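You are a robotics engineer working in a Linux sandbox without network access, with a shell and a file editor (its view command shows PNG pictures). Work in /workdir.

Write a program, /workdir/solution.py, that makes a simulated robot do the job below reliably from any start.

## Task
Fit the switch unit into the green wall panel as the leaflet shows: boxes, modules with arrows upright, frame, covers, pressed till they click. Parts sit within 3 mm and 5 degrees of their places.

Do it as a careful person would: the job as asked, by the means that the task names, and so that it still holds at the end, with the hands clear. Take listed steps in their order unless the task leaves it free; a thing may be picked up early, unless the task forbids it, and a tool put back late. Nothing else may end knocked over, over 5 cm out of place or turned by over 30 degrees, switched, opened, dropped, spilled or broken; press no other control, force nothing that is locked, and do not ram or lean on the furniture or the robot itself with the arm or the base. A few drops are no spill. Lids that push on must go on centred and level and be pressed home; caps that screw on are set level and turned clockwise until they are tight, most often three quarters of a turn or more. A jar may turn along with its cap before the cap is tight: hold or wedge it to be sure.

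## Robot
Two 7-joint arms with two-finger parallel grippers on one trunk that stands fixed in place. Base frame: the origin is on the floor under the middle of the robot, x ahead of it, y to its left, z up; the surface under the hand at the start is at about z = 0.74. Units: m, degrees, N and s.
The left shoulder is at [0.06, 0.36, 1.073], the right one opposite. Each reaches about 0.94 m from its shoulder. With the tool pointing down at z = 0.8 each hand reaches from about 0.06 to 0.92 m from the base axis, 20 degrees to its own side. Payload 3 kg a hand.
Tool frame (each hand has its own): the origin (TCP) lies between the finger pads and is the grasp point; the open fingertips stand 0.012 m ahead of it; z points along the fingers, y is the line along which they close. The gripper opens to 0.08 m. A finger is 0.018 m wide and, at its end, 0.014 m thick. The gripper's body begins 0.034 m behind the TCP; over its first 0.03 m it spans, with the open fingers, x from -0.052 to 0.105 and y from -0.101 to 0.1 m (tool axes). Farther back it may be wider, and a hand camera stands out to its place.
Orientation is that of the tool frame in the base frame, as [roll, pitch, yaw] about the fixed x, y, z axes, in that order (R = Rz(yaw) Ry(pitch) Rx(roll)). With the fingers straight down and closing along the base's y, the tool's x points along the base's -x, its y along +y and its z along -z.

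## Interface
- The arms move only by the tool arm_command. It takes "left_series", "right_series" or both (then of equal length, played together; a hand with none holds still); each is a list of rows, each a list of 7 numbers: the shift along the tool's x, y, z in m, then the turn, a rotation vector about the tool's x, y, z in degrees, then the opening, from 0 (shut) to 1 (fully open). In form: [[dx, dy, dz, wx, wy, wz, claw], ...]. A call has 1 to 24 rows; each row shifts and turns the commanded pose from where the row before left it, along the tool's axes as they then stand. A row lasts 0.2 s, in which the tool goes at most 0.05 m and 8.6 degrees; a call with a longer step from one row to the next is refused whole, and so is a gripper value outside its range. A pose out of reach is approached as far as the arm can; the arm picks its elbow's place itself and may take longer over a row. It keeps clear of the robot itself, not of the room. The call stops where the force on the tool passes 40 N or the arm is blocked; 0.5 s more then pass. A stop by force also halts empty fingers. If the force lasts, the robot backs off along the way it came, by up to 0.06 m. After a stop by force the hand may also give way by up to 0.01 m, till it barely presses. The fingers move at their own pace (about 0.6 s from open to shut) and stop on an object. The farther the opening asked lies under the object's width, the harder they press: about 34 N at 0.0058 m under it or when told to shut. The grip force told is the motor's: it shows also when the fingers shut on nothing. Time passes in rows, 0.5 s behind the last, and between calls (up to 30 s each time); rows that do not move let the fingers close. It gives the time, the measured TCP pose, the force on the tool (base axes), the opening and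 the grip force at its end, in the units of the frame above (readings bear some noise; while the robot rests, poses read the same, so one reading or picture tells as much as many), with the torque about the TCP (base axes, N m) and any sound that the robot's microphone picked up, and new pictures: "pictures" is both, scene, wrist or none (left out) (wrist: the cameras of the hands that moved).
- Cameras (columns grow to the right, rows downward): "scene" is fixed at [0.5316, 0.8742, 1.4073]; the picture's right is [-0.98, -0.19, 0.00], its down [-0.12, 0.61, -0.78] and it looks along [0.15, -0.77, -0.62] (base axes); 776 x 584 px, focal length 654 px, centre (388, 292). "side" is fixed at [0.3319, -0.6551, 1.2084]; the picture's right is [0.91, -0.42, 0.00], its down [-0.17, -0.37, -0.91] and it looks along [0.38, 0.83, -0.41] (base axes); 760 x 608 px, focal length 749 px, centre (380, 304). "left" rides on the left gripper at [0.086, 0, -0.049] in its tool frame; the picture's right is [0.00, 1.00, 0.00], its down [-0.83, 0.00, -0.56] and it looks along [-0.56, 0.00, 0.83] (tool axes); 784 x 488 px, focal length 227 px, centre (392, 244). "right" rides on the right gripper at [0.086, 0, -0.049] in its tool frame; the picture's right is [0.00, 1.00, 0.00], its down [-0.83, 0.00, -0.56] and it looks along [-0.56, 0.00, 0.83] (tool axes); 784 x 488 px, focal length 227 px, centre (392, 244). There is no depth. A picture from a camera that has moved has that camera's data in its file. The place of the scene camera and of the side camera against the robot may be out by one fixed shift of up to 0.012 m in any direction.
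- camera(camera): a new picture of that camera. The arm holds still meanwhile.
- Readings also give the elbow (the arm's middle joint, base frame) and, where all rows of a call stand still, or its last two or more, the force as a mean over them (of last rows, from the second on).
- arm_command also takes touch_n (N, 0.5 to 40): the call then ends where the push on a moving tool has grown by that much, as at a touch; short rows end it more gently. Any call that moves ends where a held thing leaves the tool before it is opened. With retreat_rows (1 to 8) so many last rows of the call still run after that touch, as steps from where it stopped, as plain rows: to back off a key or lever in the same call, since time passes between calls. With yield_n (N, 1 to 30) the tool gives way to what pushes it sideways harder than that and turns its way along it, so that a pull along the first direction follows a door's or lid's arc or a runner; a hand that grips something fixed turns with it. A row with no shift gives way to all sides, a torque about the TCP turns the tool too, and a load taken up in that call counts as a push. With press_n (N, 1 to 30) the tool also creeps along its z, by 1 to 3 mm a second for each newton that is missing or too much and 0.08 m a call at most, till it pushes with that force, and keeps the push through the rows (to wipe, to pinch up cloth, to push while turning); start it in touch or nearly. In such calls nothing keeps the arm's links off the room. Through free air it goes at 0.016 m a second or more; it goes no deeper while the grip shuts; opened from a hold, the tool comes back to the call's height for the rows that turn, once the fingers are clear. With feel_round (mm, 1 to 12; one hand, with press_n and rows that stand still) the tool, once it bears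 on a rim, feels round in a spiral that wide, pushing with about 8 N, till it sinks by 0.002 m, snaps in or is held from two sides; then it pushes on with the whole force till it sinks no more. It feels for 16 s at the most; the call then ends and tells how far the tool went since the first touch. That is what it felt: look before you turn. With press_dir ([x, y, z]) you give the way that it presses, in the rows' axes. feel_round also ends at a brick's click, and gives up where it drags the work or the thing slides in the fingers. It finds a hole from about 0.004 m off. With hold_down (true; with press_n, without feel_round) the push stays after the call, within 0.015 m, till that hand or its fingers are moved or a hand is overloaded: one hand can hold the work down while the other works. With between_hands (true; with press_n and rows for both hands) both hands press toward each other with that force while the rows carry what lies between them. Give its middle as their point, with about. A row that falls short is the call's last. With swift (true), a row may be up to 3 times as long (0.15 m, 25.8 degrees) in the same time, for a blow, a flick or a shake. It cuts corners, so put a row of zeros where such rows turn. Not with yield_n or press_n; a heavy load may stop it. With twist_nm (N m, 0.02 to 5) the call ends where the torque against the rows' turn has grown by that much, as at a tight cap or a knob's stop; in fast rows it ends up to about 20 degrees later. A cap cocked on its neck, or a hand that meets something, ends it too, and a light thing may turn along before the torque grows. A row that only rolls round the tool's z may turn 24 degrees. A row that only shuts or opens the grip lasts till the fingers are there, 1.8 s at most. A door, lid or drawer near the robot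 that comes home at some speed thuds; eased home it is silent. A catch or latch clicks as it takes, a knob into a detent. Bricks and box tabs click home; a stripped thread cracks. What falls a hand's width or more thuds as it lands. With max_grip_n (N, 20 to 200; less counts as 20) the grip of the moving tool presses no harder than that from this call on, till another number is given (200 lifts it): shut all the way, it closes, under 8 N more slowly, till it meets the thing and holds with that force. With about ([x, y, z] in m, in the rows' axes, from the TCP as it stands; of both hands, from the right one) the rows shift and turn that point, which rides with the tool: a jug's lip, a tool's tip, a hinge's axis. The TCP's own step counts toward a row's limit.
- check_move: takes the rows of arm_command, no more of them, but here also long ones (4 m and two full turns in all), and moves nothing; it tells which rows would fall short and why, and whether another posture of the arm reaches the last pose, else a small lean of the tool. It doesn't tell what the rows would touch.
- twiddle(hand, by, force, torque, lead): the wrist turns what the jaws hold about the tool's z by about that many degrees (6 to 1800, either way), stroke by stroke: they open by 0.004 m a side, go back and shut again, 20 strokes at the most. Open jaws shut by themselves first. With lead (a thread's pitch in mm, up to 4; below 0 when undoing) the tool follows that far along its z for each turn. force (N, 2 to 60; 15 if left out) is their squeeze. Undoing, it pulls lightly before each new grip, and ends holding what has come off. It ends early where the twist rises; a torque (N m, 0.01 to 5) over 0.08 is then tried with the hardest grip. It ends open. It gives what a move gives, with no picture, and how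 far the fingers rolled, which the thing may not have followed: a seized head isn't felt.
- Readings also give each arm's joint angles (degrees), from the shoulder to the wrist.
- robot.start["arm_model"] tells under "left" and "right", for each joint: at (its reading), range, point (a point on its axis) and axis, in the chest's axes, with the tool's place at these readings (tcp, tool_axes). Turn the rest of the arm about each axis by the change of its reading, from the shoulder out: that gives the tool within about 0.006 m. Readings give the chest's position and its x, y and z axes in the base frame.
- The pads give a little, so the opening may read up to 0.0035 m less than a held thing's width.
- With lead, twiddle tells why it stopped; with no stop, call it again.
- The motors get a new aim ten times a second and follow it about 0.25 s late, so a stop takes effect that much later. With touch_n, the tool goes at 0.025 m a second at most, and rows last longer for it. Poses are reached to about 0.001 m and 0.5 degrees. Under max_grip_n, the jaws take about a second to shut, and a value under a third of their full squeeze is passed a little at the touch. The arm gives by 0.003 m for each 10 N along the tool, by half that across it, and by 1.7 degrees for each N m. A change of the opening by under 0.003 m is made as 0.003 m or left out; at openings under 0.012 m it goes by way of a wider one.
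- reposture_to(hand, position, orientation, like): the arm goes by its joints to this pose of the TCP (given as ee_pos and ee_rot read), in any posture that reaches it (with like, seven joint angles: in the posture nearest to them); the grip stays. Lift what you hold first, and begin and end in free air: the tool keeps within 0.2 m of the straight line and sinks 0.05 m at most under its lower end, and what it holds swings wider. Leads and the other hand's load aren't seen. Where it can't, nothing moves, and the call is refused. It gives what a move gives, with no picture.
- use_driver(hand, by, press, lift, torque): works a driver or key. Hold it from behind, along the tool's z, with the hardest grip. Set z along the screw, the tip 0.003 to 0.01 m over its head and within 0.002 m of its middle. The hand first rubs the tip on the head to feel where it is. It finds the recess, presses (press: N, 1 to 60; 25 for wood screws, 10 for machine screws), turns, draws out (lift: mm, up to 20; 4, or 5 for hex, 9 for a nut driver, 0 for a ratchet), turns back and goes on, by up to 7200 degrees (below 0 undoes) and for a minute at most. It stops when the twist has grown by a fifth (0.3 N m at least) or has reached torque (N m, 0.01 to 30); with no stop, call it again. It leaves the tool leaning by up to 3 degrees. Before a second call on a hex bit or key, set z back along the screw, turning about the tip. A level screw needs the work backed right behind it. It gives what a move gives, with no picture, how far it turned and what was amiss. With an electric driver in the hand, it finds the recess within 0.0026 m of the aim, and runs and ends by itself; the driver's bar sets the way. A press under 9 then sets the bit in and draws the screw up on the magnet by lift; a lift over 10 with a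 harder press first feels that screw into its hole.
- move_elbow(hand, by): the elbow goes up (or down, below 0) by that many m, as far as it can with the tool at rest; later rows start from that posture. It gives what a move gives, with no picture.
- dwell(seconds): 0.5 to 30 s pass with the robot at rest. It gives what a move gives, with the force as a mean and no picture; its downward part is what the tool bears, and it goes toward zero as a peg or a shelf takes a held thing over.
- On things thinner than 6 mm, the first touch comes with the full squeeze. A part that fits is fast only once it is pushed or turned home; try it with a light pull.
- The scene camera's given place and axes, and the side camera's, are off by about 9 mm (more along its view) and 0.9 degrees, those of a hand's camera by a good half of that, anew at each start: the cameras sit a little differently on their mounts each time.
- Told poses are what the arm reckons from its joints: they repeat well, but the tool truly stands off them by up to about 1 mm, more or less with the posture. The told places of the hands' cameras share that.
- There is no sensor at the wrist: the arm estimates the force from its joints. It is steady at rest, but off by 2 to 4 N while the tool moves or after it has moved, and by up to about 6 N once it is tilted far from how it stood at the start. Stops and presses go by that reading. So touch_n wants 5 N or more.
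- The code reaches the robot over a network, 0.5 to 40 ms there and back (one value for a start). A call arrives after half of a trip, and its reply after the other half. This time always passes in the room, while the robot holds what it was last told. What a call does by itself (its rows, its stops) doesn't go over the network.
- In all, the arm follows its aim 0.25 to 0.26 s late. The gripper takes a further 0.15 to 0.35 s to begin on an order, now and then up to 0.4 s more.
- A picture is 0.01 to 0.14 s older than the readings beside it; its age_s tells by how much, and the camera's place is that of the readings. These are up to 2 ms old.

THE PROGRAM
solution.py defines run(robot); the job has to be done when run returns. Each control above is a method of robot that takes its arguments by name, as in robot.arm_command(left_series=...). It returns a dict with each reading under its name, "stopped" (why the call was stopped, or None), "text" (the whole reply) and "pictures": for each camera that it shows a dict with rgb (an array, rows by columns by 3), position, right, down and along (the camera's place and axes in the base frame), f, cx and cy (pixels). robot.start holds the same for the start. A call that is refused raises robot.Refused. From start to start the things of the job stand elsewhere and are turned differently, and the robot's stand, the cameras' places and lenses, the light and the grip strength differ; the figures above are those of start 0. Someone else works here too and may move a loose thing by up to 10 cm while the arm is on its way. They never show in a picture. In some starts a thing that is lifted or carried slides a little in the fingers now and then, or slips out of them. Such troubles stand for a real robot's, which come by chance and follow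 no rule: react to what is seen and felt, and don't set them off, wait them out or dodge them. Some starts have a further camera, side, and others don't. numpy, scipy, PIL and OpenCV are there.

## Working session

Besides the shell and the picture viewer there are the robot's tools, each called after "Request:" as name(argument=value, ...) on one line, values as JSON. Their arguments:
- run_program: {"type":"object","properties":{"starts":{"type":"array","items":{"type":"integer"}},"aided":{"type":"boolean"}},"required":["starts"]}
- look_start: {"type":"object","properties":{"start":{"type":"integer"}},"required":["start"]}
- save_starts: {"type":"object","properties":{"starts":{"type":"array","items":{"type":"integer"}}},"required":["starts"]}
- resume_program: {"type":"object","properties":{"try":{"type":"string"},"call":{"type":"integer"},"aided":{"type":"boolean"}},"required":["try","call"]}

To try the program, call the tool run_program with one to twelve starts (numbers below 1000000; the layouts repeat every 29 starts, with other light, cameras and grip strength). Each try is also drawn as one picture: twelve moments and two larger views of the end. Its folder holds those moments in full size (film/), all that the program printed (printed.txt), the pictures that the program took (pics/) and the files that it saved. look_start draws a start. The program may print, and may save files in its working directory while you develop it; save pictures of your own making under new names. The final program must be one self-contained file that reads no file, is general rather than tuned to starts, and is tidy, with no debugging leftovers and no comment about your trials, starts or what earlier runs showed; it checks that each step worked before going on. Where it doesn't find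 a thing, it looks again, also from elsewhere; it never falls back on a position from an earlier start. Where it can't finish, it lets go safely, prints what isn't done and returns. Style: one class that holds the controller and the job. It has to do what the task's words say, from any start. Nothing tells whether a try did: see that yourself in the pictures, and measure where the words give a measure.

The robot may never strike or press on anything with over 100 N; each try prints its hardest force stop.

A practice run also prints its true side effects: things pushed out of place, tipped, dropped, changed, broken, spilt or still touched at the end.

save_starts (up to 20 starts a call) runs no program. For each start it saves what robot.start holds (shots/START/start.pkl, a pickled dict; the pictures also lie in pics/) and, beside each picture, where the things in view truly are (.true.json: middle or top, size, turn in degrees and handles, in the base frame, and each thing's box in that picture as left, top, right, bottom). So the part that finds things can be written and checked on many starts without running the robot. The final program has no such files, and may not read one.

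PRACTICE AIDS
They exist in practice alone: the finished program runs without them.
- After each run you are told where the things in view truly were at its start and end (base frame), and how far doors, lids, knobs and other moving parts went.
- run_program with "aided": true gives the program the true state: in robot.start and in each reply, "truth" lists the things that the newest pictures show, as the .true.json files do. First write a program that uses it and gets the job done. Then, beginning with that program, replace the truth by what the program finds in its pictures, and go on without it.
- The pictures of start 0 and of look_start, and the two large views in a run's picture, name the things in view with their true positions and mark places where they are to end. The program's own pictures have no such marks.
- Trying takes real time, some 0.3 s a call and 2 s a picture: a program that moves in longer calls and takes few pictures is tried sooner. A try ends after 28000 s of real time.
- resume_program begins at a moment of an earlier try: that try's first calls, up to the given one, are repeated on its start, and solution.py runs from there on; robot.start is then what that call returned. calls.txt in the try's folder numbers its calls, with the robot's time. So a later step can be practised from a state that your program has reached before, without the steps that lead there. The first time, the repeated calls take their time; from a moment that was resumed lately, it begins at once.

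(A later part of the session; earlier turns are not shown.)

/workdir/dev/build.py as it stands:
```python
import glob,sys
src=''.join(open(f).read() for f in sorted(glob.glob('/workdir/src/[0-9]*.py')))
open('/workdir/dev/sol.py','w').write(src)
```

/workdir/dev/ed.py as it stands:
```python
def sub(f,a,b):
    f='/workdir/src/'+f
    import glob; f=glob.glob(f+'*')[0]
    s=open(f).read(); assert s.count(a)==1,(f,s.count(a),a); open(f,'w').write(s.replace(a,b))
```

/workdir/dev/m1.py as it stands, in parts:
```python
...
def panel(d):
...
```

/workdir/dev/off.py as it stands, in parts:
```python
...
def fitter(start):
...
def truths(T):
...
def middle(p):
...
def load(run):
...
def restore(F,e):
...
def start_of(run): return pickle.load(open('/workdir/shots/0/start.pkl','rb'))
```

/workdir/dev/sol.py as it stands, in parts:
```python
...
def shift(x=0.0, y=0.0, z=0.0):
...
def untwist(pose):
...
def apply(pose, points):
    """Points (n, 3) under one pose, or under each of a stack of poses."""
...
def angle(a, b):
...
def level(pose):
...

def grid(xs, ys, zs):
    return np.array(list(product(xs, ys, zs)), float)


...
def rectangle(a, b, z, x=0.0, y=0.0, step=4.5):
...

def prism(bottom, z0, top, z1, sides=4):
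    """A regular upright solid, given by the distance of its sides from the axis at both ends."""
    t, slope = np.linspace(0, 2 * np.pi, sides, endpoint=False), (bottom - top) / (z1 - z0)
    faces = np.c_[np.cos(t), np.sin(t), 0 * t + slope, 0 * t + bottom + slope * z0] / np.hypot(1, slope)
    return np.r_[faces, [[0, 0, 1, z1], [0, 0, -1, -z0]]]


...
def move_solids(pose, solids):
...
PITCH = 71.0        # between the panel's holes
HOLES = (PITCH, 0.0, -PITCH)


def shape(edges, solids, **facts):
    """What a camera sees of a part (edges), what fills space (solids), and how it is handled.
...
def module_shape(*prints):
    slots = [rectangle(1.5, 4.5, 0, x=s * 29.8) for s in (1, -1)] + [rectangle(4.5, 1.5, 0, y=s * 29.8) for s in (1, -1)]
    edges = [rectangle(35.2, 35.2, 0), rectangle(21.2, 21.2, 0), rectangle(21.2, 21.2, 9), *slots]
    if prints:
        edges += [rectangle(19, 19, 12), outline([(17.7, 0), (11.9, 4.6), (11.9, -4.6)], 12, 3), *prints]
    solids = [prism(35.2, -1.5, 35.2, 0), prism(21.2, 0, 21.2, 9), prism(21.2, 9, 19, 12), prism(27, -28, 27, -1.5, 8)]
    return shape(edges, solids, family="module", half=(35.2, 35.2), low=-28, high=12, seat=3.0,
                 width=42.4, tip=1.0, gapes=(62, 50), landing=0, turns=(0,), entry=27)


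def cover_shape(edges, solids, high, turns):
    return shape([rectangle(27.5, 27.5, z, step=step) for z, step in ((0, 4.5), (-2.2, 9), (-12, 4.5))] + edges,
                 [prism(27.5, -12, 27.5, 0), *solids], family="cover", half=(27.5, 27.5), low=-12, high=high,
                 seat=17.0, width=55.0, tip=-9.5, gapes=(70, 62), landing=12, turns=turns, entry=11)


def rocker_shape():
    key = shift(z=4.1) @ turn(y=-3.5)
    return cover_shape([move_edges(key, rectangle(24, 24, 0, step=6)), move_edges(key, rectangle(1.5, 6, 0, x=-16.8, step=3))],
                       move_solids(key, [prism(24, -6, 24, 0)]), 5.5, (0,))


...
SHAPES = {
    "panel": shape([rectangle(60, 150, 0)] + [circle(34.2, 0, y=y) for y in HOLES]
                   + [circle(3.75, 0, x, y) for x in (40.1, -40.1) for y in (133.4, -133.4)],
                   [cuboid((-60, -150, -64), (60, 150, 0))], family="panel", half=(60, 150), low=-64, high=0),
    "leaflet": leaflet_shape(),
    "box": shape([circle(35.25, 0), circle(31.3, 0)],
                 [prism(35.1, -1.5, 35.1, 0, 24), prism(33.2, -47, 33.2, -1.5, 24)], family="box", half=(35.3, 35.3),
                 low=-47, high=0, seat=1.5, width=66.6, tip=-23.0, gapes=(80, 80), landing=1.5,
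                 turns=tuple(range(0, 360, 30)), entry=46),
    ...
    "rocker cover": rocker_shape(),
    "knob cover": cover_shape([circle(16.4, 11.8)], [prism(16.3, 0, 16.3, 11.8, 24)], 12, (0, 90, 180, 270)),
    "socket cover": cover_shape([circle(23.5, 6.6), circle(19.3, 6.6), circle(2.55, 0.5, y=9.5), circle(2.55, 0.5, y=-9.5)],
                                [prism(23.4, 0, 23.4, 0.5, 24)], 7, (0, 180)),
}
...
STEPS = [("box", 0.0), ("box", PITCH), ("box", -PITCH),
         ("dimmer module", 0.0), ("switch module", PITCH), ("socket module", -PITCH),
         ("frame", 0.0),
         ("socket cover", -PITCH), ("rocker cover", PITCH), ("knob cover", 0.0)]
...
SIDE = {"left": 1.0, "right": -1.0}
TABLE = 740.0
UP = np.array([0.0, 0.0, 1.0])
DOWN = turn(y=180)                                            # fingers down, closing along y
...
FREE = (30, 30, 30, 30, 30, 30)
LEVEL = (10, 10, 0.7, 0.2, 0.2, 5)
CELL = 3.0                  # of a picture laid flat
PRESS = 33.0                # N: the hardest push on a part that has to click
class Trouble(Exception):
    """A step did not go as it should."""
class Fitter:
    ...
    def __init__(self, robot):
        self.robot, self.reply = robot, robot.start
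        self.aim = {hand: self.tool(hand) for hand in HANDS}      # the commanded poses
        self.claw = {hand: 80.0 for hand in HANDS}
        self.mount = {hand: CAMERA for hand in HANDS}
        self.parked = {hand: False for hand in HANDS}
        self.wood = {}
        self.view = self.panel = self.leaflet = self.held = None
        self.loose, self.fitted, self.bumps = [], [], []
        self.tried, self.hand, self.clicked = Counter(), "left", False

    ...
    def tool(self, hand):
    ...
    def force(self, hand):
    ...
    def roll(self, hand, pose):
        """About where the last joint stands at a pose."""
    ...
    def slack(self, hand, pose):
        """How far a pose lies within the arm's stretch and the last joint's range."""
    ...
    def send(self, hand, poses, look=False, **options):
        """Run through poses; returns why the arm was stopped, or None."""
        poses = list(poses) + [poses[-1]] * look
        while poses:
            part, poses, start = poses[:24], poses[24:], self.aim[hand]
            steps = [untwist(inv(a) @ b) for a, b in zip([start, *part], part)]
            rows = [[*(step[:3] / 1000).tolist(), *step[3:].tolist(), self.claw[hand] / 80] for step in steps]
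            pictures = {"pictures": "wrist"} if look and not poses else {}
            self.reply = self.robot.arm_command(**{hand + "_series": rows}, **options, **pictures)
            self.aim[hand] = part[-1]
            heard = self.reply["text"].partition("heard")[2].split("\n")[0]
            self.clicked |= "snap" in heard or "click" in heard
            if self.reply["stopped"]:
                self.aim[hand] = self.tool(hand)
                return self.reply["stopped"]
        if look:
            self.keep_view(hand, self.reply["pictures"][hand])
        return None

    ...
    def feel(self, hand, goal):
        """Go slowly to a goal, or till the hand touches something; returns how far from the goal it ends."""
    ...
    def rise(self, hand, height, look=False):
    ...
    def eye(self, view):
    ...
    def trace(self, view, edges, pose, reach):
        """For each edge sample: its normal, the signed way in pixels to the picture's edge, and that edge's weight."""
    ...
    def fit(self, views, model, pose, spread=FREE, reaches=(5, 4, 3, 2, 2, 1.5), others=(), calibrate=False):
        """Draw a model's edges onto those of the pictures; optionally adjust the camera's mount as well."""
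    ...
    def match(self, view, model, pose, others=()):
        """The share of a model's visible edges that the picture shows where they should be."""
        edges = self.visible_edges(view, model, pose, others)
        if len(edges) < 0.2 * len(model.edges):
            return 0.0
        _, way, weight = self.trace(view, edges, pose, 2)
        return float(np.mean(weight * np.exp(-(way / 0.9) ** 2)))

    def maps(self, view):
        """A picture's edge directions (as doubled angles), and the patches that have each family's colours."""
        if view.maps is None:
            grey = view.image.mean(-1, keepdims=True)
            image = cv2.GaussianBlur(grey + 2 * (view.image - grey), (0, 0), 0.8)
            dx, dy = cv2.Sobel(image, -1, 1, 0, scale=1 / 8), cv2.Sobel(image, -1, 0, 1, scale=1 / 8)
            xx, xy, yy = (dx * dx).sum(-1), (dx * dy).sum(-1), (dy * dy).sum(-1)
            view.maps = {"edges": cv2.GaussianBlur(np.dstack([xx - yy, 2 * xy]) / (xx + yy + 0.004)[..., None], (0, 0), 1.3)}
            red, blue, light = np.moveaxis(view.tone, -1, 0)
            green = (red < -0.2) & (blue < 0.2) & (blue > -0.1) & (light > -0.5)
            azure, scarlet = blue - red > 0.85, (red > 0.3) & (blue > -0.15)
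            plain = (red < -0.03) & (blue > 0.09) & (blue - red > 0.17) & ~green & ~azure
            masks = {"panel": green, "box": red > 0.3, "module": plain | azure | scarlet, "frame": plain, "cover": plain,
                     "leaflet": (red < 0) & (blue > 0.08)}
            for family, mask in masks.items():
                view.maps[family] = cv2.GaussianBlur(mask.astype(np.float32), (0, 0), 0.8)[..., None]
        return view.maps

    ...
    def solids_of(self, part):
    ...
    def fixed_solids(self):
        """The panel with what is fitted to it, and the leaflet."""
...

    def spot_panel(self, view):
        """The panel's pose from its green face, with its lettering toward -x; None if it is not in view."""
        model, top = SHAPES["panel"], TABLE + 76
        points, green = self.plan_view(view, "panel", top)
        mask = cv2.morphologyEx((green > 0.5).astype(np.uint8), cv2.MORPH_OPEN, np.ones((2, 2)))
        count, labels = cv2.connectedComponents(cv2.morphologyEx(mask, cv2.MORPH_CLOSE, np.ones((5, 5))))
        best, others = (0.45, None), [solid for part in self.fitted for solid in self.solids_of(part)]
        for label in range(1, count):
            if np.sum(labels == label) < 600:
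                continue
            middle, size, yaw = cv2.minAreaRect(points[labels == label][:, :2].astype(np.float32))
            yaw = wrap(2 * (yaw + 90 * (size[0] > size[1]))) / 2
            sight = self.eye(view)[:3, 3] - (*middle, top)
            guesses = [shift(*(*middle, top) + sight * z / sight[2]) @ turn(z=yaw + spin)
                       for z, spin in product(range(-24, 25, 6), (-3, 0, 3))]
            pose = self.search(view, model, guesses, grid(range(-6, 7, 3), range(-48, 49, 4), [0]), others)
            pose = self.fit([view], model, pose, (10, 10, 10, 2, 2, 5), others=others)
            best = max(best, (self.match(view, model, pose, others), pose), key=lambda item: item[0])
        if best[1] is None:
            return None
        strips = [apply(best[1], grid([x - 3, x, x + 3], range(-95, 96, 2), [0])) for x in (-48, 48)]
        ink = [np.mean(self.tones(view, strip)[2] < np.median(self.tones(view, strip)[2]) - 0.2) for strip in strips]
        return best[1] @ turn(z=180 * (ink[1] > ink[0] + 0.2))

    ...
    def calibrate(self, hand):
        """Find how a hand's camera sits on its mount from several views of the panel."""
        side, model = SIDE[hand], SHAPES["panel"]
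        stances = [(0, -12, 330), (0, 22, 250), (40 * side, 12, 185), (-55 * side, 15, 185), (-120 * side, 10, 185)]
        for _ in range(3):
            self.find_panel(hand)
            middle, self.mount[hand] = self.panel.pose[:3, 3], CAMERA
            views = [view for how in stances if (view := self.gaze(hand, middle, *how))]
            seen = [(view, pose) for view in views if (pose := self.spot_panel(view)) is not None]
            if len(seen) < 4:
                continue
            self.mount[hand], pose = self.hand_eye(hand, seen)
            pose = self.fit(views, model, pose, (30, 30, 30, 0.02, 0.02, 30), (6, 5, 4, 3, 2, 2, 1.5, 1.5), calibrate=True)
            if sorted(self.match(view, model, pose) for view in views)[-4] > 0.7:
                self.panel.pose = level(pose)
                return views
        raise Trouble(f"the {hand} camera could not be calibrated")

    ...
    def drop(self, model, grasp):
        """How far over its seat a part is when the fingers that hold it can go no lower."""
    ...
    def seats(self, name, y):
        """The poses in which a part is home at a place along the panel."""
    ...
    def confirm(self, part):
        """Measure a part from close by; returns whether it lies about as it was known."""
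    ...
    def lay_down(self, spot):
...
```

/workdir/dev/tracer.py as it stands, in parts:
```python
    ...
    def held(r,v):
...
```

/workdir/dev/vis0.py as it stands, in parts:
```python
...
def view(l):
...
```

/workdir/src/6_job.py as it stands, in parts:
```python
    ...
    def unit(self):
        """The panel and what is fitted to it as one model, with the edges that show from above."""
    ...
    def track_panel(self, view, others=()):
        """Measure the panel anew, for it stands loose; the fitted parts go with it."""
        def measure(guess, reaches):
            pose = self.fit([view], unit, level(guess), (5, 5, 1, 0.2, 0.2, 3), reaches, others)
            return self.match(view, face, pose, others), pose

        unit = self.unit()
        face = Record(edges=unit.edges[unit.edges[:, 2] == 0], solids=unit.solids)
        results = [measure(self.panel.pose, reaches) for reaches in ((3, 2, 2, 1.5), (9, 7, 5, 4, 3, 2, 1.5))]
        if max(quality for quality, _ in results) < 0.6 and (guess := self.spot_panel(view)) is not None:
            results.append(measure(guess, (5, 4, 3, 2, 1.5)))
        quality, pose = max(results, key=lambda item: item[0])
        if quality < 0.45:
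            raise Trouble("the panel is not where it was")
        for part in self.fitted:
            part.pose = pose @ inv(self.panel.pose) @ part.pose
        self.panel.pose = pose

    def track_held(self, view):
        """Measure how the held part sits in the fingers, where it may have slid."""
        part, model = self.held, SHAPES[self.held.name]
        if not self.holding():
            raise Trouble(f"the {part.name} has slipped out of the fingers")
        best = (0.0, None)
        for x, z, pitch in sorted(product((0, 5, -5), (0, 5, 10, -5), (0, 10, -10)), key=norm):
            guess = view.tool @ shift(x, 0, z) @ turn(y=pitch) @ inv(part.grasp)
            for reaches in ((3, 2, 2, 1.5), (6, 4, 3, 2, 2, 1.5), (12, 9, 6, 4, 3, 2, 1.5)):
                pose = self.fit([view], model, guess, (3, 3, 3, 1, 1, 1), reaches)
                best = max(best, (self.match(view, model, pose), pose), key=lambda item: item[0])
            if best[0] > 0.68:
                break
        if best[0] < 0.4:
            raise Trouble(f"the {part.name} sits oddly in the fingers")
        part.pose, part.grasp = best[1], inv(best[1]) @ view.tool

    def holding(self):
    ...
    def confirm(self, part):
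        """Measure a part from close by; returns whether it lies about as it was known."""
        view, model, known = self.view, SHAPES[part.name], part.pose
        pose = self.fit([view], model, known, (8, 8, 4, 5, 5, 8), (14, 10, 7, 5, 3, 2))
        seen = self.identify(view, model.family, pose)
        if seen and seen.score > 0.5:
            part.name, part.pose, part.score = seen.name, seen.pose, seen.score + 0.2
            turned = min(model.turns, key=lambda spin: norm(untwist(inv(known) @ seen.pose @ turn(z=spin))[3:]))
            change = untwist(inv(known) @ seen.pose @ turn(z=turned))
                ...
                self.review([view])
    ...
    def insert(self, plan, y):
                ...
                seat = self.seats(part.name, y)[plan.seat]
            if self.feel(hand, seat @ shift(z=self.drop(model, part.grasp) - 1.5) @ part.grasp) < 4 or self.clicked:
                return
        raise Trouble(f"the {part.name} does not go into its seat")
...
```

```bash
cd /workdir/dev; python3 - <<'E'
from ed import sub
# shapes
sub('1','shape([rectangle(60, 150, 0)] + [circle','shape([rectangle(60, 150, 0), rectangle(60, 150, -12.2)] + [circle')
sub('1','solids = [prism(35.2, -1.5, 35.2, 0), prism(21.2, 0, 21.2, 9), prism(21.2, 9, 19, 12), prism(27, -28, 27, -1.5, 8)]',
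 'solids = [prism(35.2, -1.5, 0), prism(21.2, 0, 12, bevel=(2.2, 3)), prism(27, -28, -1.5, 8)]')
sub('1','''def prism(bottom, z0, top, z1, sides=4):
    """A regular upright solid, given by the distance of its sides from the axis at both ends."""
    t, slope = np.linspace(0, 2 * np.pi, sides, endpoint=False), (bottom - top) / (z1 - z0)
    faces = np.c_[np.cos(t), np.sin(t), 0 * t + slope, 0 * t + bottom + slope * z0] / np.hypot(1, slope)
    return np.r_[faces, [[0, 0, 1, z1], [0, 0, -1, -z0]]]
''','''def prism(half, low, high, sides=4, bevel=None):
    """A regular upright solid whose sides stand at a distance from its axis; a bevel (width, height) trims its top."""
    t = np.linspace(0, 2 * np.pi, sides, endpoint=False)
    faces = [np.c_[np.cos(t), np.sin(t), 0 * t, 0 * t + half], [[0, 0, 1, high], [0, 0, -1, -low]]]
    if bevel:
        slope = bevel[0] / bevel[1]
        faces.append((faces[0] + (0, 0, slope, slope * (high - bevel[1]))) / np.hypot(1, slope))
    return np.vstack(faces)
''')
sub('1','prism(27.5, -12, 27.5, 0)','prism(27.5, -12, 0)')
sub('1','prism(24, -6, 24, 0)','prism(24, -6, 0)')
sub('1','[prism(35.1, -1.5, 35.1, 0, 24), prism(33.2, -47, 33.2, -1.5, 24)]','[prism(35.1, -1.5, 0, 24), prism(33.2, -47, -1.5, 24)]')
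sub('1','prism(16.3, 0, 16.3, 11.8, 24)','prism(16.3, 0, 11.8, 24)')
sub('1','prism(23.4, 0, 23.4, 0.5, 24)','prism(23.4, 0, 0.5, 24)')
sub('1','seat=3.0,','seat=2.2,')
sub('1','seat=17.0,','seat=17.5,')
sub('1','seat=1.5, width','seat=0.8, width')
sub('1','''LEVEL = (10, 10, 0.7, 0.2, 0.2, 5)
''','''# How many pixels each round of a fit looks for an edge, when it starts from near and from farther off.
REACHES = ((3, 2, 2, 1.5), (6, 4, 3, 2, 2, 1.5), (13, 9, 6, 4, 3, 2, 1.5))
''')
# vision
sub('3','''    def maps(self, view):''','''    def lock_on(self, view, model, guess, spread, others=()):
        """The best of the fits that start near to and far from a guess, as its match and its pose."""
        poses = [self.fit([view], model, guess, spread, reaches, others) for reaches in REACHES]
        return best_of((self.match(view, model, pose, others), pose) for pose in poses)

    def maps(self, view):''')
sub('3','''        _, way, weight = self.trace(view, edges, pose, 2)
        return float(np.mean(weight * np.exp(-(way / 0.9) ** 2)))''','''        _, way, weight = self.trace(view, edges, pose, 2)
        depth = apply(inv(self.eye(view)) @ pose, edges[:, :3])[:, 2]
        return float(np.mean(weight * np.exp(-(way / np.maximum(0.9, 0.45 * view.f / depth)) ** 2)))''')
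sub('1','''def grid(xs, ys, zs):''','''def best_of(results):
    """The (merit, ...) with the highest merit."""
    return max(results, key=lambda result: result[0])


def grid(xs, ys, zs):''')
import re,glob
for f in glob.glob('/workdir/src/*.py'):
    s=open(f).read(); s2=re.sub(r'max\(best, (.*), key=lambda item: item\[0\]\)',r'best_of([best, \1])',s); open(f,'w').write(s2)
sub('4','''    def spot_panel(self, view):
        """The panel's pose from its green face, with its lettering toward -x; None if it is not in view."""
        model, top = SHAPES["panel"], TABLE + 76
''','''    def spot_panel(self, view, doubt=24):
        """The panel's pose from its green face, with its lettering toward -x; None if it is not in view.

        doubt: how far its height may seem to be off.
        """
        model, top = SHAPES["panel"], TABLE - SHAPES["panel"].low + 12
''')
sub('4','product(range(-24, 25, 6), (-3, 0, 3))','product(range(-doubt, doubt + 1, 6), (-3, 0, 3))')
sub('4','self.fit([view], model, pose, (10, 10, 10, 2, 2, 5), others=others)','self.fit([view], model, pose, (10, 10, 0.3 + 0.4 * doubt, 2, 2, 5), others=others)')
s=open('/workdir/src/6_job.py').read()
a=s.index('        def measure(guess'); b=s.index('        for part in self.fitted:\n            part.pose = pose @')
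s=s[:a]+'''        unit, spread = self.unit(), (5, 5, 1, 0.2, 0.2, 3)
        match, pose = self.lock_on(view, unit, level(self.panel.pose), spread, others)
        if match < 0.4 and (guess := self.spot_panel(view, 0)) is not None:
            match, pose = best_of([(match, pose), self.lock_on(view, unit, level(guess), spread, others)])
        if match < 0.35 or abs(pose[2, 3] - self.panel.pose[2, 3]) > 4:
            raise Trouble("the panel is not where it was")
'''+s[b:]
a=s.index('            for reaches in ((3, 2, 2, 1.5)'); b=s.index('            if best[0] > 0.68')
s=s[:a]+'''            best = best_of([best, self.lock_on(view, model, guess, (3, 3, 3, 1, 1, 1))])
'''+s[b:]
open('/workdir/src/6_job.py','w').write(s)
sub('6','''        pose = self.fit([view], model, known, (8, 8, 4, 5, 5, 8), (14, 10, 7, 5, 3, 2))
''','''        _, pose = best_of(self.lock_on(view, model, shift(z=z) @ known, (8, 8, 4, 5, 5, 8)) for z in (0, -4, 4))
''')
sub('6','''            if self.feel(hand, seat @ shift(z=self.drop(model, part.grasp) - 1.5) @ part.grasp) < 4 or self.clicked:
''','''            drop = self.drop(model, part.grasp)
            if self.feel(hand, seat @ shift(z=drop + 0.7 if drop else -1.0) @ part.grasp) < 3.5 or self.clicked:
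''')
sub('2','''            self.aim[hand] = self.tool(hand)
            raise Trouble(f"the {hand} hand fell short''','''            if norm(self.force(hand)) < 8:
                self.aim[hand] = self.tool(hand)
            raise Trouble(f"the {hand} hand fell short''')
E
grep -n "LEVEL\|key=lambda item" ../src/*.py; cat > t16.py <<'E'
from off import *
import sys
for run in sys.argv[1:]:
  L=load(run); F=fitter(start_of(run)); out=[]; worst=[]
  for e in L:
    if e['tag'] not in('insert','release','press'): continue
    v=restore(F,e); F.hand=e['hand']; oth=[]
    if abs(F.panel.pose[2,3]-816)>3: continue
    for p in F.fitted:
        rel=inv(F.panel.pose)@p.pose; rel[2,3]=SHAPES[p.name].seat; p.pose=F.panel.pose@rel
    try:
        if F.held and F.holding(): F.track_held(v); oth=F.solids_of(F.held)
        elif len(F.fitted)<10: n,y=STEPS[len(F.fitted)]; oth=move_solids(F.seats(n,y)[0],SHAPES[n].solids)
        F.track_panel(v,oth)
    except Trouble as t: print(e['call'],e['tag'],t); continue
    out.append(np.r_[untwist(F.panel.pose),F.match(v,F.unit(),F.panel.pose,oth),e['call']])
  out=np.array(out); print(run,len(out),'mean',out.mean(0)[:7],'sd',out.std(0)[:7],'\n   worst',out[np.argsort(out[:,6])[:4],6:].round(2).tolist())
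E
time python3 t16.py 011_start2 011_start7 011_start12 011_start26
```

```text
../src/3_vision.py:251:        return max(parts, key=lambda item: item[0].score + item[1])[0] if parts else None
011_start2 45 mean [599.86  -0.66 816.54   0.05  -0.01   0.13   0.78] sd [0.41 0.55 0.64 0.11 0.12 0.14 0.08] 
   worst [[0.64, 166.0], [0.65, 165.0], [0.66, 170.0], [0.66, 183.0]]
011_start7 58 mean [650.42  50.61 816.72   0.06   0.06   0.03   0.78] sd [0.6  0.42 0.2  0.06 0.11 0.12 0.09] 
   worst [[0.62, 248.0], [0.64, 243.0], [0.64, 247.0], [0.64, 242.0]]
011_start12 43 mean [600.8  149.2  816.62  -0.07  -0.01  -0.2    0.85] sd [0.86 0.49 0.19 0.1  0.11 0.22 0.06] 
   worst [[0.68, 187.0], [0.68, 186.0], [0.73, 166.0], [0.77, 165.0]]
011_start26 44 mean [600.35  50.15 816.44   0.02  -0.03  -0.19   0.82] sd [0.4  0.59 0.2  0.07 0.12 0.1  0.08] 
   worst [[0.68, 190.0], [0.69, 189.0], [0.69, 191.0], [0.69, 168.0]]
real	0m39.722s
user	0m38.355s
sys	0m0.466s
```

```bash
cd /workdir/dev; python3 - <<'E'
from ed import sub
import re,glob
sub('4','model, top = SHAPES["panel"], TABLE - SHAPES["panel"].low + 12','model, top = SHAPES["panel"], self.table + STAND')
for f in glob.glob('/workdir/src/[3-7]*.py'):
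    s=open(f).read(); open(f,'w').write(re.sub(r'\bTABLE\b','self.table',s))
sub('1','''TABLE = 740.0
''','''TABLE = 740.0               # about the table's height, till the panel has been measured
''')
sub('1','''HOLES = (PITCH, 0.0, -PITCH)
''','''HOLES = (PITCH, 0.0, -PITCH)
STAND = 76.0        # the panel's face over the table, with its legs and the board under them
''')
sub('2','        self.wood = {}\n','        self.table, self.wood = TABLE, {}\n')
sub('4','''                self.panel.pose = level(pose)
''','''                self.panel.pose, self.table = level(pose), pose[2, 3] - STAND
''')
E
cat > t17.py <<'E'
from off import *
import sys
for run in sys.argv[1:]:
  L=load(run); F=fitter(start_of(run)); out=[]
  for e in L:
    if e['tag']!='fetch': continue
    v=restore(F,e); F.hand=e['hand']; F.review=lambda *a:None
    p=min(F.loose,key=lambda p:norm(p.pose[:2,3]-v.tool[:2,3])); t0=time.time(); T=min(truths(e['truth']),key=lambda t:norm(t.c-middle(p))); before=norm(middle(p)-T.c)
    ok=F.confirm(p); d=middle(p)-T.c
    out.append('%s%s %.2f %.0f>%.1f t%.0f/%d'%(p.name[:8],'' if ok else ' NO',p.score-.2,before,norm(d),angle(p.pose[:3,2],UP),T.tilt))
  print(run,' | '.join(out))
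E
time python3 t17.py 011_start2 011_start7 011_start12 011_start26
```

```text
011_start2 box 0.91 1>0.7 t0/0 | box 0.85 1>1.0 t0/0 | box 0.86 1>0.7 t1/0 | dimmer m 0.82 1>1.1 t0/0 | switch m 0.82 3>0.6 t0/0 | socket m 0.83 1>1.1 t0/0 | frame 0.92 1>0.1 t0/0 | socket c 0.80 2>1.3 t0/0 | rocker c 0.67 1>0.1 t0/0 | rocker c 0.71 1>1.0 t1/0 | knob cov 0.75 1>0.5 t0/0
011_start7 box NO -0.20 84>84.2 t0/0 | box 0.69 1>0.6 t0/0 | box 0.85 2>1.3 t0/0 | box 0.86 1>0.8 t1/0 | dimmer m 0.81 1>0.5 t0/0 | switch m 0.80 1>1.0 t0/0 | socket m 0.77 2>0.9 t0/0 | frame 0.83 1>1.5 t0/0 | frame 0.69 1>1.4 t0/0 | socket c 0.81 2>2.5 t0/0 | rocker c 0.78 2>1.6 t0/0 | rocker c 0.54 2>1.7 t3/3 | knob cov 0.72 1>0.9 t1/0
011_start12 box 0.94 2>0.6 t0/0 | box 0.93 1>1.0 t0/0 | box 0.95 1>1.2 t0/0 | dimmer m 0.79 1>0.7 t0/0 | switch m NO -0.20 74>73.7 t1/0 | switch m 0.76 2>1.7 t0/0 | socket m 0.86 2>1.7 t24/24 | frame 0.94 2>1.8 t0/0 | socket c 0.85 2>2.1 t0/0 | rocker c 0.76 1>1.0 t0/0 | knob cov 0.71 2>1.2 t2/0Traceback (most recent call last):
  File "/workdir/dev/t17.py", line 8, in <module>
    p=min(F.loose,key=lambda p:norm(p.pose[:2,3]-v.tool[:2,3])); t0=time.time(); T=min(truths(e['truth']),key=lambda t:norm(t.c-middle(p))); before=norm(middle(p)-T.c)
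                                                                                       ~~~~~~^^^^^^^^^^^^
  File "/workdir/dev/off.py", line 15, in truths
    out.append(Record(name=n,c=1000*np.array(t['centre']),yaw=wrap(t['yaw']+90),tilt=t['tilt'],z=1000*np.array(t['foot_top_z'])))
                                                                   ~^^^^^^^
KeyError: 'yaw'

real	0m7.997s
user	0m7.643s
sys	0m0.347s
```

```bash
cd /workdir/dev; sed -i "s/yaw=wrap(t\['yaw'\]+90),tilt=t\['tilt'\],z=1000\*np.array(t\['foot_top_z'\])/yaw=wrap(t.get('yaw',0)+90),tilt=t.get('tilt',0),z=1000*np.array(t.get('foot_top_z',[0,0]))/" off.py; python3 - <<'E'
import cv2,glob,numpy as np
ims=[]
for s in range(0,29):
    im=cv2.imread(glob.glob(f'/workdir/shots/{s}/pics/*scene.png')[0]); im=cv2.resize(im,(388,292),interpolation=cv2.INTER_AREA); cv2.putText(im,str(s),(5,20),0,.7,(0,0,255),2); ims.append(im)
ims.append(ims[0]*0)
cv2.imwrite('/tmp/a.png',np.vstack([np.hstack(ims[i*5:i*5+5]) for i in range(6)]))
E
```

```text
(no output)
```

View /tmp/a.png

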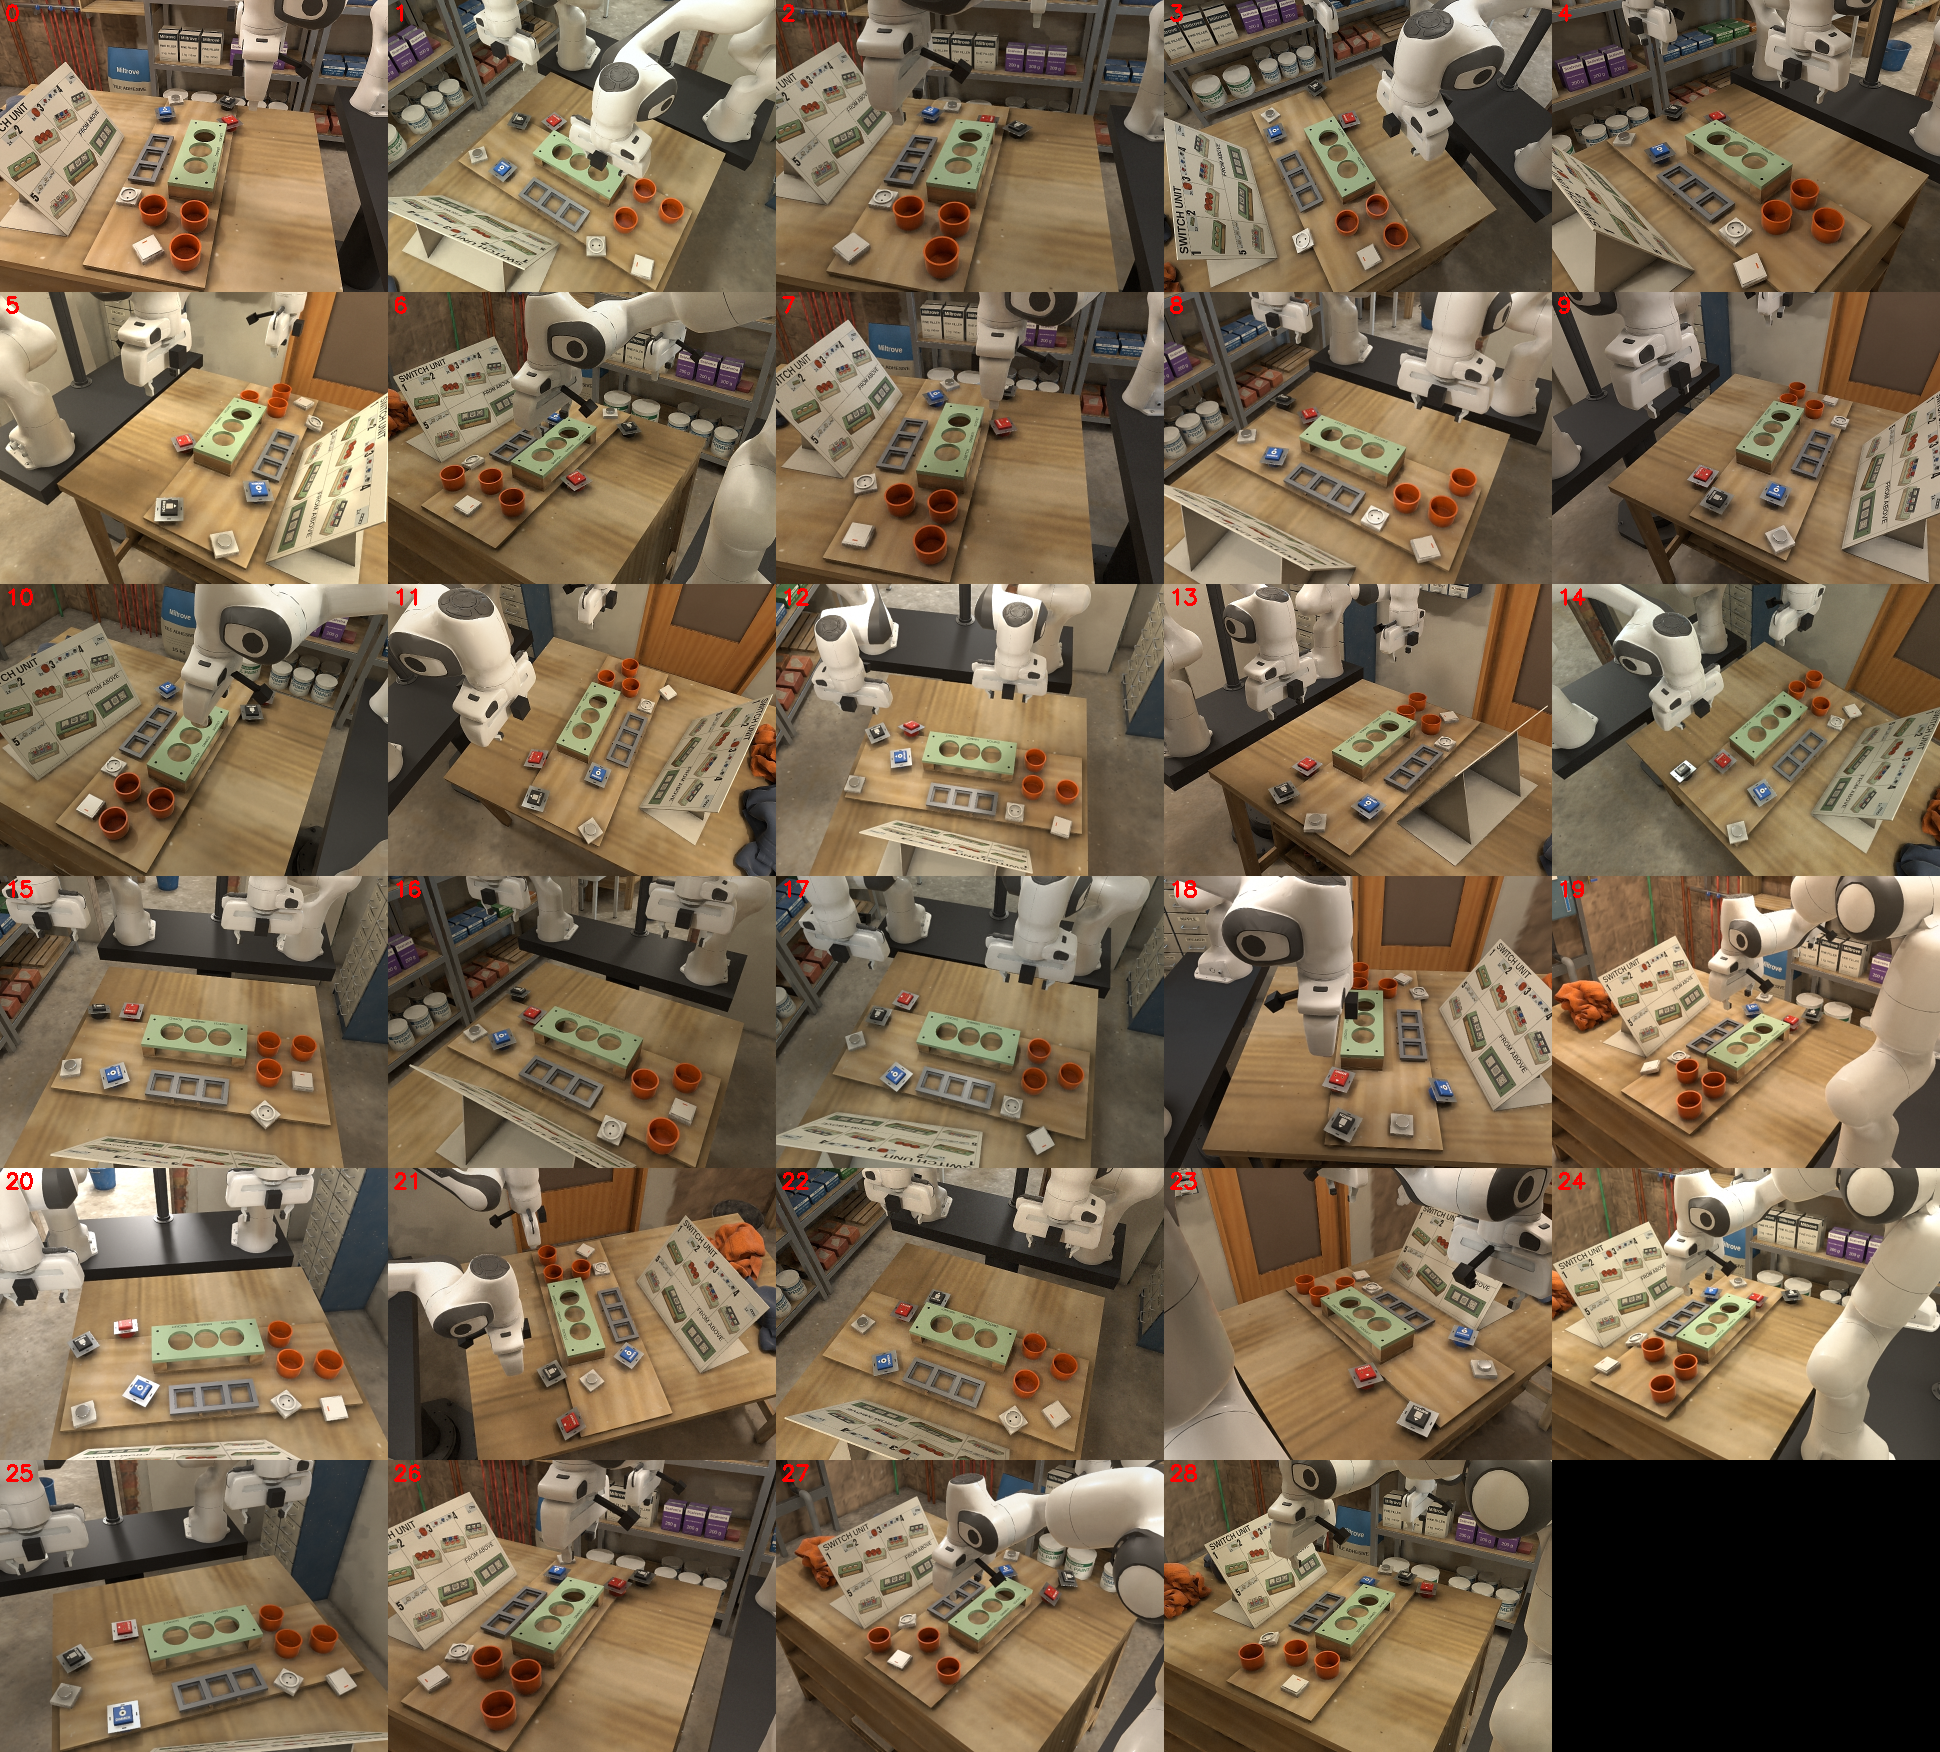

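```bash
cd /workdir/dev; python3 - <<'E'
from ed import sub
sub('2','self.loose, self.fitted, self.bumps = [], [], []','self.loose, self.fitted = [], []')
sub('5','self.fixed_solids() + self.bumps + loose','self.fixed_solids() + loose')
sub('6','parts[0].score, self.bumps = 0.0, []','parts[0].score = 0.0')
sub('1','from collections import Counter\n','from collections import Counter\nfrom contextlib import suppress\n')
sub('7','''            try:
                self.rise(hand, 30)
                spots = [spot for spot in self.spots(self.held.name) if self.slack(hand, spot @ self.held.grasp) > 10]
                if spots:
                    return self.lay_down(min(spots[:8], key=lambda spot: abs(self.roll(hand, spot @ self.held.grasp))))
            except Trouble:
                pass
''','''            with suppress(Trouble):
                self.rise(hand, 30)
            spots = [spot for spot in self.spots(self.held.name) if self.slack(hand, spot @ self.held.grasp) > 10]
            if spots:
                with suppress(Trouble):
                    return self.lay_down(min(spots[:8], key=lambda spot: abs(self.roll(hand, spot @ self.held.grasp) + 45)))
''')
E
python3 build.py
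```

```text
(no output)
```

Request:
run_program(starts=[3,6,16,27,18,21], aided=true)

```text
start 3: the program ran to its end; ended at 482 s after 265 calls; force stops 1, the hardest at 41 N; side effects: none; picture: runs/012_start3/film.png
truly, at the start (base frame, m): grey triple frame middle [0.8, 0.0, 0.764], turned -90.0 degrees; orange cavity box middle [0.625, 0.217, 0.775], turned -90.0 degrees; orange cavity box middle [0.625, 0.32, 0.775], turned -90.0 degrees; orange cavity box middle [0.73, 0.217, 0.775], turned -90.0 degrees; black switch module middle [0.579, -0.35, 0.772], turned 107.0 degrees; rocker cover middle [0.718, 0.33, 0.761], turned 88.0 degrees; blue dimmer module middle [0.803, -0.212, 0.772], turned 88.0 degrees; knob cover middle [0.788, -0.317, 0.764], turned -164.0 degrees; red socket module middle [0.532, -0.145, 0.76], turned 81.0 degrees; socket cover middle [0.867, 0.193, 0.757], turned 175.0 degrees; green wall panel middle [0.65, 0.0, 0.784], turned -90.0 degrees; switch kit board middle [0.71, 0.0, 0.75], turned -90.0 degrees
truly, at the end (base frame, m): grey triple frame middle [0.659, 0.009, 0.824], turned -90.0 degrees; orange cavity box middle [0.659, 0.08, 0.794], turned -92.0 degrees; orange cavity box middle [0.659, 0.009, 0.794], turned -117.0 degrees; orange cavity box middle [0.659, -0.062, 0.794], turned -119.0 degrees; black switch module middle [0.659, 0.08, 0.811], turned -91.0 degrees; rocker cover middle [0.659, 0.08, 0.832], turned -90.0 degrees; blue dimmer module middle [0.659, 0.009, 0.81], turned -90.0 degrees; knob cover middle [0.659, 0.009, 0.833], turned 180.0 degrees; red socket module middle [0.659, -0.062, 0.811], turned -90.0 degrees; socket cover middle [0.659, -0.062, 0.831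], turned -91.0 degrees

start 6: the program ran to its end; ended at 1121 s after 330 calls; force stops 0; side effects: none; picture: runs/012_start6/film.png
truly, at the start (base frame, m): grey triple frame middle [0.8, 0.15, 0.764], turned -90.0 degrees; orange cavity box middle [0.834, 0.417, 0.775], turned 93.0 degrees; orange cavity box middle [0.621, 0.4, 0.775], turned 29.0 degrees; orange cavity box middle [0.73, 0.367, 0.775], turned -90.0 degrees; black switch module middle [0.527, -0.121, 0.76], turned 50.0 degrees; rocker cover middle [0.73, 0.465, 0.761], turned -90.0 degrees; blue dimmer module middle [0.767, -0.01, 0.772], turned 180.0 degrees; knob cover middle [0.637, -0.183, 0.764], turned -147.0 degrees; red socket module middle [0.532, 0.216, 0.76], turned 72.0 degrees; socket cover middle [0.863, 0.312, 0.758], turned 170.0 degrees; green wall panel middle [0.65, 0.15, 0.784], turned -90.0 degrees
truly, at the end (base frame, m): grey triple frame middle [0.8, 0.15, 0.764], turned -90.0 degrees; orange cavity box middle [0.65, 0.221, 0.794], turned 66.0 degrees; orange cavity box middle [0.65, 0.079, 0.794], turned -5.0 degrees; orange cavity box middle [0.65, 0.15, 0.794], turned -116.0 degrees; black switch module middle [0.65, 0.221, 0.812], turned -137.0 degrees; rocker cover middle [0.73, 0.465, 0.761], turned -90.0 degrees; blue dimmer module middle [0.65, 0.15, 0.811], turned -90.0 degrees; knob cover middle [0.637, -0.183, 0.764], turned -147.0 degrees; red socket module middle [0.532, 0.216, 0.76], turned 72.0 degrees; socket cover middle [0.864, 0.312, 0.758], turned 171.0 degrees
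Trying again: the left hand was stopped: stopped in row 22 (left hand): the held thing left the tool; the commanded pose is now the measured one.
Trying again: the left hand fell short of its goal.
Trying again: the left hand fell short of its goal.
Trying again: the left hand fell short of its goal.
Trying again: the left hand fell short of its goal.
Trying again: the left hand fell short of its goal.
Trying again: the left hand fell short of its goal.
Stopped: the switch module could not be fitted. Not fitted: switch module, socket module, frame, socket cover, rocker cover, knob cover.

start 16: the program ran to its end; ended at 570 s after 204 calls; force stops 0; side effects: none; picture: runs/012_start16/film.png
truly, at the start (base frame, m): grey triple frame middle [0.8, 0.15, 0.764], turned -90.0 degrees; orange cavity box middle [0.639, 0.445, 0.775], turned -94.0 degrees; orange cavity box middle [0.83, 0.442, 0.775], turned 171.0 degrees; orange cavity box middle [0.712, 0.354, 0.775], turned -4.0 degrees; black switch module middle [0.546, -0.189, 0.766], turned -165.0 degrees; rocker cover middle [0.73, 0.465, 0.761], turned -90.0 degrees; blue dimmer module middle [0.763, -0.081, 0.772], turned 56.0 degrees; knob cover middle [0.769, -0.186, 0.764], turned 164.0 degrees; red socket module middle [0.625, -0.067, 0.772], turned -90.0 degrees; socket cover middle [0.862, 0.332, 0.758], turned 3.0 degrees; green wall panel middle [0.65, 0.15, 0.784], turned -90.0 degrees; switch kit board middle [0.71, 0.15, 0.75], turned -90.0 degrees
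truly, at the end (base frame, m): grey triple frame middle [0.65, 0.15, 0.824], turned -90.0 degrees; orange cavity box middle [0.65, 0.221, 0.794], turned -125.0 degrees; orange cavity box middle [0.65, 0.079, 0.794], turned 137.0 degrees; orange cavity box middle [0.65, 0.15, 0.794], turned -29.0 degrees; black switch module middle [0.65, 0.221, 0.811], turned -90.0 degrees; rocker cover middle [0.73, 0.465, 0.761], turned -90.0 degrees; blue dimmer module middle [0.65, 0.15, 0.811], turned -89.0 degrees; knob cover middle [0.769, -0.186, 0.764], turned 164.0 degrees; red socket module middle [0.65, 0.079, 0.811], turned -89.0 degrees; socket cover middle [0.862, 0.332, 0.758], turned 3.0 degrees
Trying again: there is no way to take the socket cover.
Trying again: there is no way to take the socket cover.
Trying again: there is no way to take the socket cover.
Trying again: there is no way to take the socket cover.
Trying again: there is no way to take the socket cover.
Trying again: there is no way to take the socket cover.
Trying again: there is no way to take the socket cover.
Stopped: the socket cover could not be fitted. Not fitted: socket cover, rocker cover, knob cover.

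start 27: the program ran to its end; ended at 522 s after 265 calls; force stops 0; side effects: none; picture: runs/012_start27/film.png
truly, at the start (base frame, m): grey triple frame middle [0.8, 0.05, 0.764], turned -90.0 degrees; orange cavity box middle [0.603, 0.319, 0.775], turned -76.0 degrees; orange cavity box middle [0.847, 0.363, 0.775], turned -84.0 degrees; orange cavity box middle [0.73, 0.267, 0.775], turned -90.0 degrees; black switch module middle [0.555, -0.284, 0.767], turned 137.0 degrees; rocker cover middle [0.753, 0.37, 0.761], turned -170.0 degrees; blue dimmer module middle [0.747, -0.167, 0.772], turned -120.0 degrees; knob cover middle [0.802, -0.287, 0.764], turned 23.0 degrees; red socket module middle [0.557, -0.166, 0.768], turned -81.0 degrees; socket cover middle [0.857, 0.237, 0.76], turned -136.0 degrees; green wall panel middle [0.65, 0.05, 0.784], turned -90.0 degrees; switch kit board middle [0.71, 0.05, 0.75], turned -90.0 degrees
truly, at the end (base frame, m): grey triple frame middle [0.652, 0.051, 0.824], turned -90.0 degrees; orange cavity box middle [0.652, -0.02, 0.794], turned -111.0 degrees; orange cavity box middle [0.652, 0.122, 0.794], turned -108.0 degrees; orange cavity box middle [0.652, 0.051, 0.794], turned -115.0 degrees; black switch module middle [0.652, 0.122, 0.811], turned -89.0 degrees; rocker cover middle [0.652, 0.122, 0.83], turned -91.0 degrees; blue dimmer module middle [0.652, 0.051, 0.811], turned -90.0 degrees; knob cover middle [0.652, 0.051, 0.834], turned 90.0 degrees; red socket module middle [0.652, -0.02, 0.811], turned -90.0 degrees; socket cover middle [0.652, -0.02, 0.831], turned -90.0 degrees
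Trying again: the socket cover does not go into its seat.
Trying again: the socket cover is not in its seat.

start 18: the program ran to its end; ended at 925 s after 349 calls; force stops 0; side effects: none; picture: runs/012_start18/film.png
truly, at the start (base frame, m): grey triple frame middle [0.75, 0.0, 0.764], turned -90.0 degrees; orange cavity box middle [0.575, 0.217, 0.775], turned -90.0 degrees; orange cavity box middle [0.575, 0.32, 0.775], turned -90.0 degrees; orange cavity box middle [0.68, 0.217, 0.775], turned -90.0 degrees; black switch module middle [0.563, -0.341, 0.772], turned 156.0 degrees; rocker cover middle [0.74, 0.305, 0.761], turned 141.0 degrees; blue dimmer module middle [0.812, -0.225, 0.768], turned 105.0 degrees; knob cover middle [0.705, -0.324, 0.764], turned 87.0 degrees; red socket module middle [0.541, -0.207, 0.772], turned 163.0 degrees; socket cover middle [0.795, 0.218, 0.761], turned 16.0 degrees; green wall panel middle [0.6, 0.0, 0.784], turned -90.0 degrees; switch kit board middle [0.66, 0.0, 0.75], turned -90.0 degrees
truly, at the end (base frame, m): grey triple frame middle [0.648, -0.057, 0.824], turned -88.0 degrees; orange cavity box middle [0.645, 0.014, 0.794], turned -88.0 degrees; orange cavity box middle [0.648, -0.057, 0.794], turned -112.0 degrees; orange cavity box middle [0.652, -0.128, 0.794], turned -121.0 degrees; black switch module middle [0.645, 0.014, 0.811], turned -88.0 degrees; rocker cover middle [0.645, 0.014, 0.83], turned -86.0 degrees; blue dimmer module middle [0.648, -0.057, 0.811], turned -87.0 degrees; knob cover middle [0.648, -0.057, 0.834], turned 92.0 degrees; red socket module middle [0.652, -0.128, 0.811], turned -87.0 degrees; socket cover middle [0.652, -0.128, 0.831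], turned -88.0 degrees
Trying again: the right hand was stopped: stopped in row 1 (right hand): the held thing left the tool; the commanded pose is now the measured one.
Trying again: the left hand was stopped: stopped in row 10 (left hand): the held thing left the tool; the commanded pose is now the measured one.
Trying again: the knob cover is not in its seat.
Trying again: there is no way to take the knob cover.
Trying again: there is no way to take the knob cover.

start 21: the program ran to its end; ended at 562 s after 265 calls; force stops 1, the hardest at 40 N; side effects: none; picture: runs/012_start21/film.png
truly, at the start (base frame, m): grey triple frame middle [0.85, 0.0, 0.764], turned -90.0 degrees; orange cavity box middle [0.675, 0.217, 0.775], turned -90.0 degrees; orange cavity box middle [0.675, 0.32, 0.775], turned -90.0 degrees; orange cavity box middle [0.78, 0.217, 0.775], turned -90.0 degrees; black switch module middle [0.583, -0.168, 0.76], turned -74.0 degrees; rocker cover middle [0.825, 0.326, 0.761], turned 41.0 degrees; blue dimmer module middle [0.831, -0.175, 0.772], turned 36.0 degrees; knob cover middle [0.697, -0.221, 0.764], turned 114.0 degrees; red socket module middle [0.604, -0.341, 0.767], turned 99.0 degrees; socket cover middle [0.858, 0.219, 0.761], turned 87.0 degrees; green wall panel middle [0.7, 0.0, 0.784], turned -90.0 degrees; switch kit board middle [0.76, 0.0, 0.75], turned -90.0 degrees
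truly, at the end (base frame, m): grey triple frame middle [0.696, 0.004, 0.824], turned -89.0 degrees; orange cavity box middle [0.694, 0.075, 0.794], turned -91.0 degrees; orange cavity box middle [0.696, 0.004, 0.794], turned -113.0 degrees; orange cavity box middle [0.697, -0.067, 0.794], turned -122.0 degrees; black switch module middle [0.694, 0.075, 0.811], turned -89.0 degrees; rocker cover middle [0.694, 0.075, 0.83], turned -89.0 degrees; blue dimmer module middle [0.696, 0.004, 0.811], turned -89.0 degrees; knob cover middle [0.696, 0.004, 0.834], turned 90.0 degrees; red socket module middle [0.697, -0.067, 0.811], turned -89.0 degrees; socket cover middle [0.697, -0.067, 0.831], turned 91.0 degrees
```

```bash
cd /workdir; cat > dev/tr.sh <<'E'
#!/bin/bash
# tr.sh run from to
grep -v "changed by as much" /workdir/runs/$1/trace.txt | awk -v a=$2 -v b=$3 '{n=cur; if (match($0,/^\[[0-9]+/)) cur=substr($0,2,RLENGTH-1)+0; else if ($1=="call") cur=$2+0; if (cur>=a && cur<=b) print}' | sed 's/  */ /g; s/\.\([0-9]\)[0-9]/.\1/g; s/stopped in row [0-9]* ([a-z]* hand): //' | cut -c1-${4:-175}
E
chmod +x dev/tr.sh; for r in 012_start3 012_start18 012_start21; do echo $r; grep -o "^\[[0-9]*\|panel m[0-9.]* [0-9.]* [-0-9.]*" runs/$r/trace.txt | awk '/^\[/{c=$0} /^panel/{if (n++==0 || (x-$3)^2+(y-$4)^2>4) print c,$0; x=$3;y=$4}'; grep -n "passed its limit" runs/$r/trace.txt | cut -c1-50; done
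```

```text
012_start3
[28 panel m0.90 650.09 -0.25
133:      call 241 t 440.1 | stopped in row 1 (lef
012_start18
[27 panel m0.90 600.02 0.33
012_start21
[28 panel m0.91 699.57 -0.09
[249 panel m0.79 695.72 4.47
41:      call 72 t 197.6 | stopped in row 6 (left 
```

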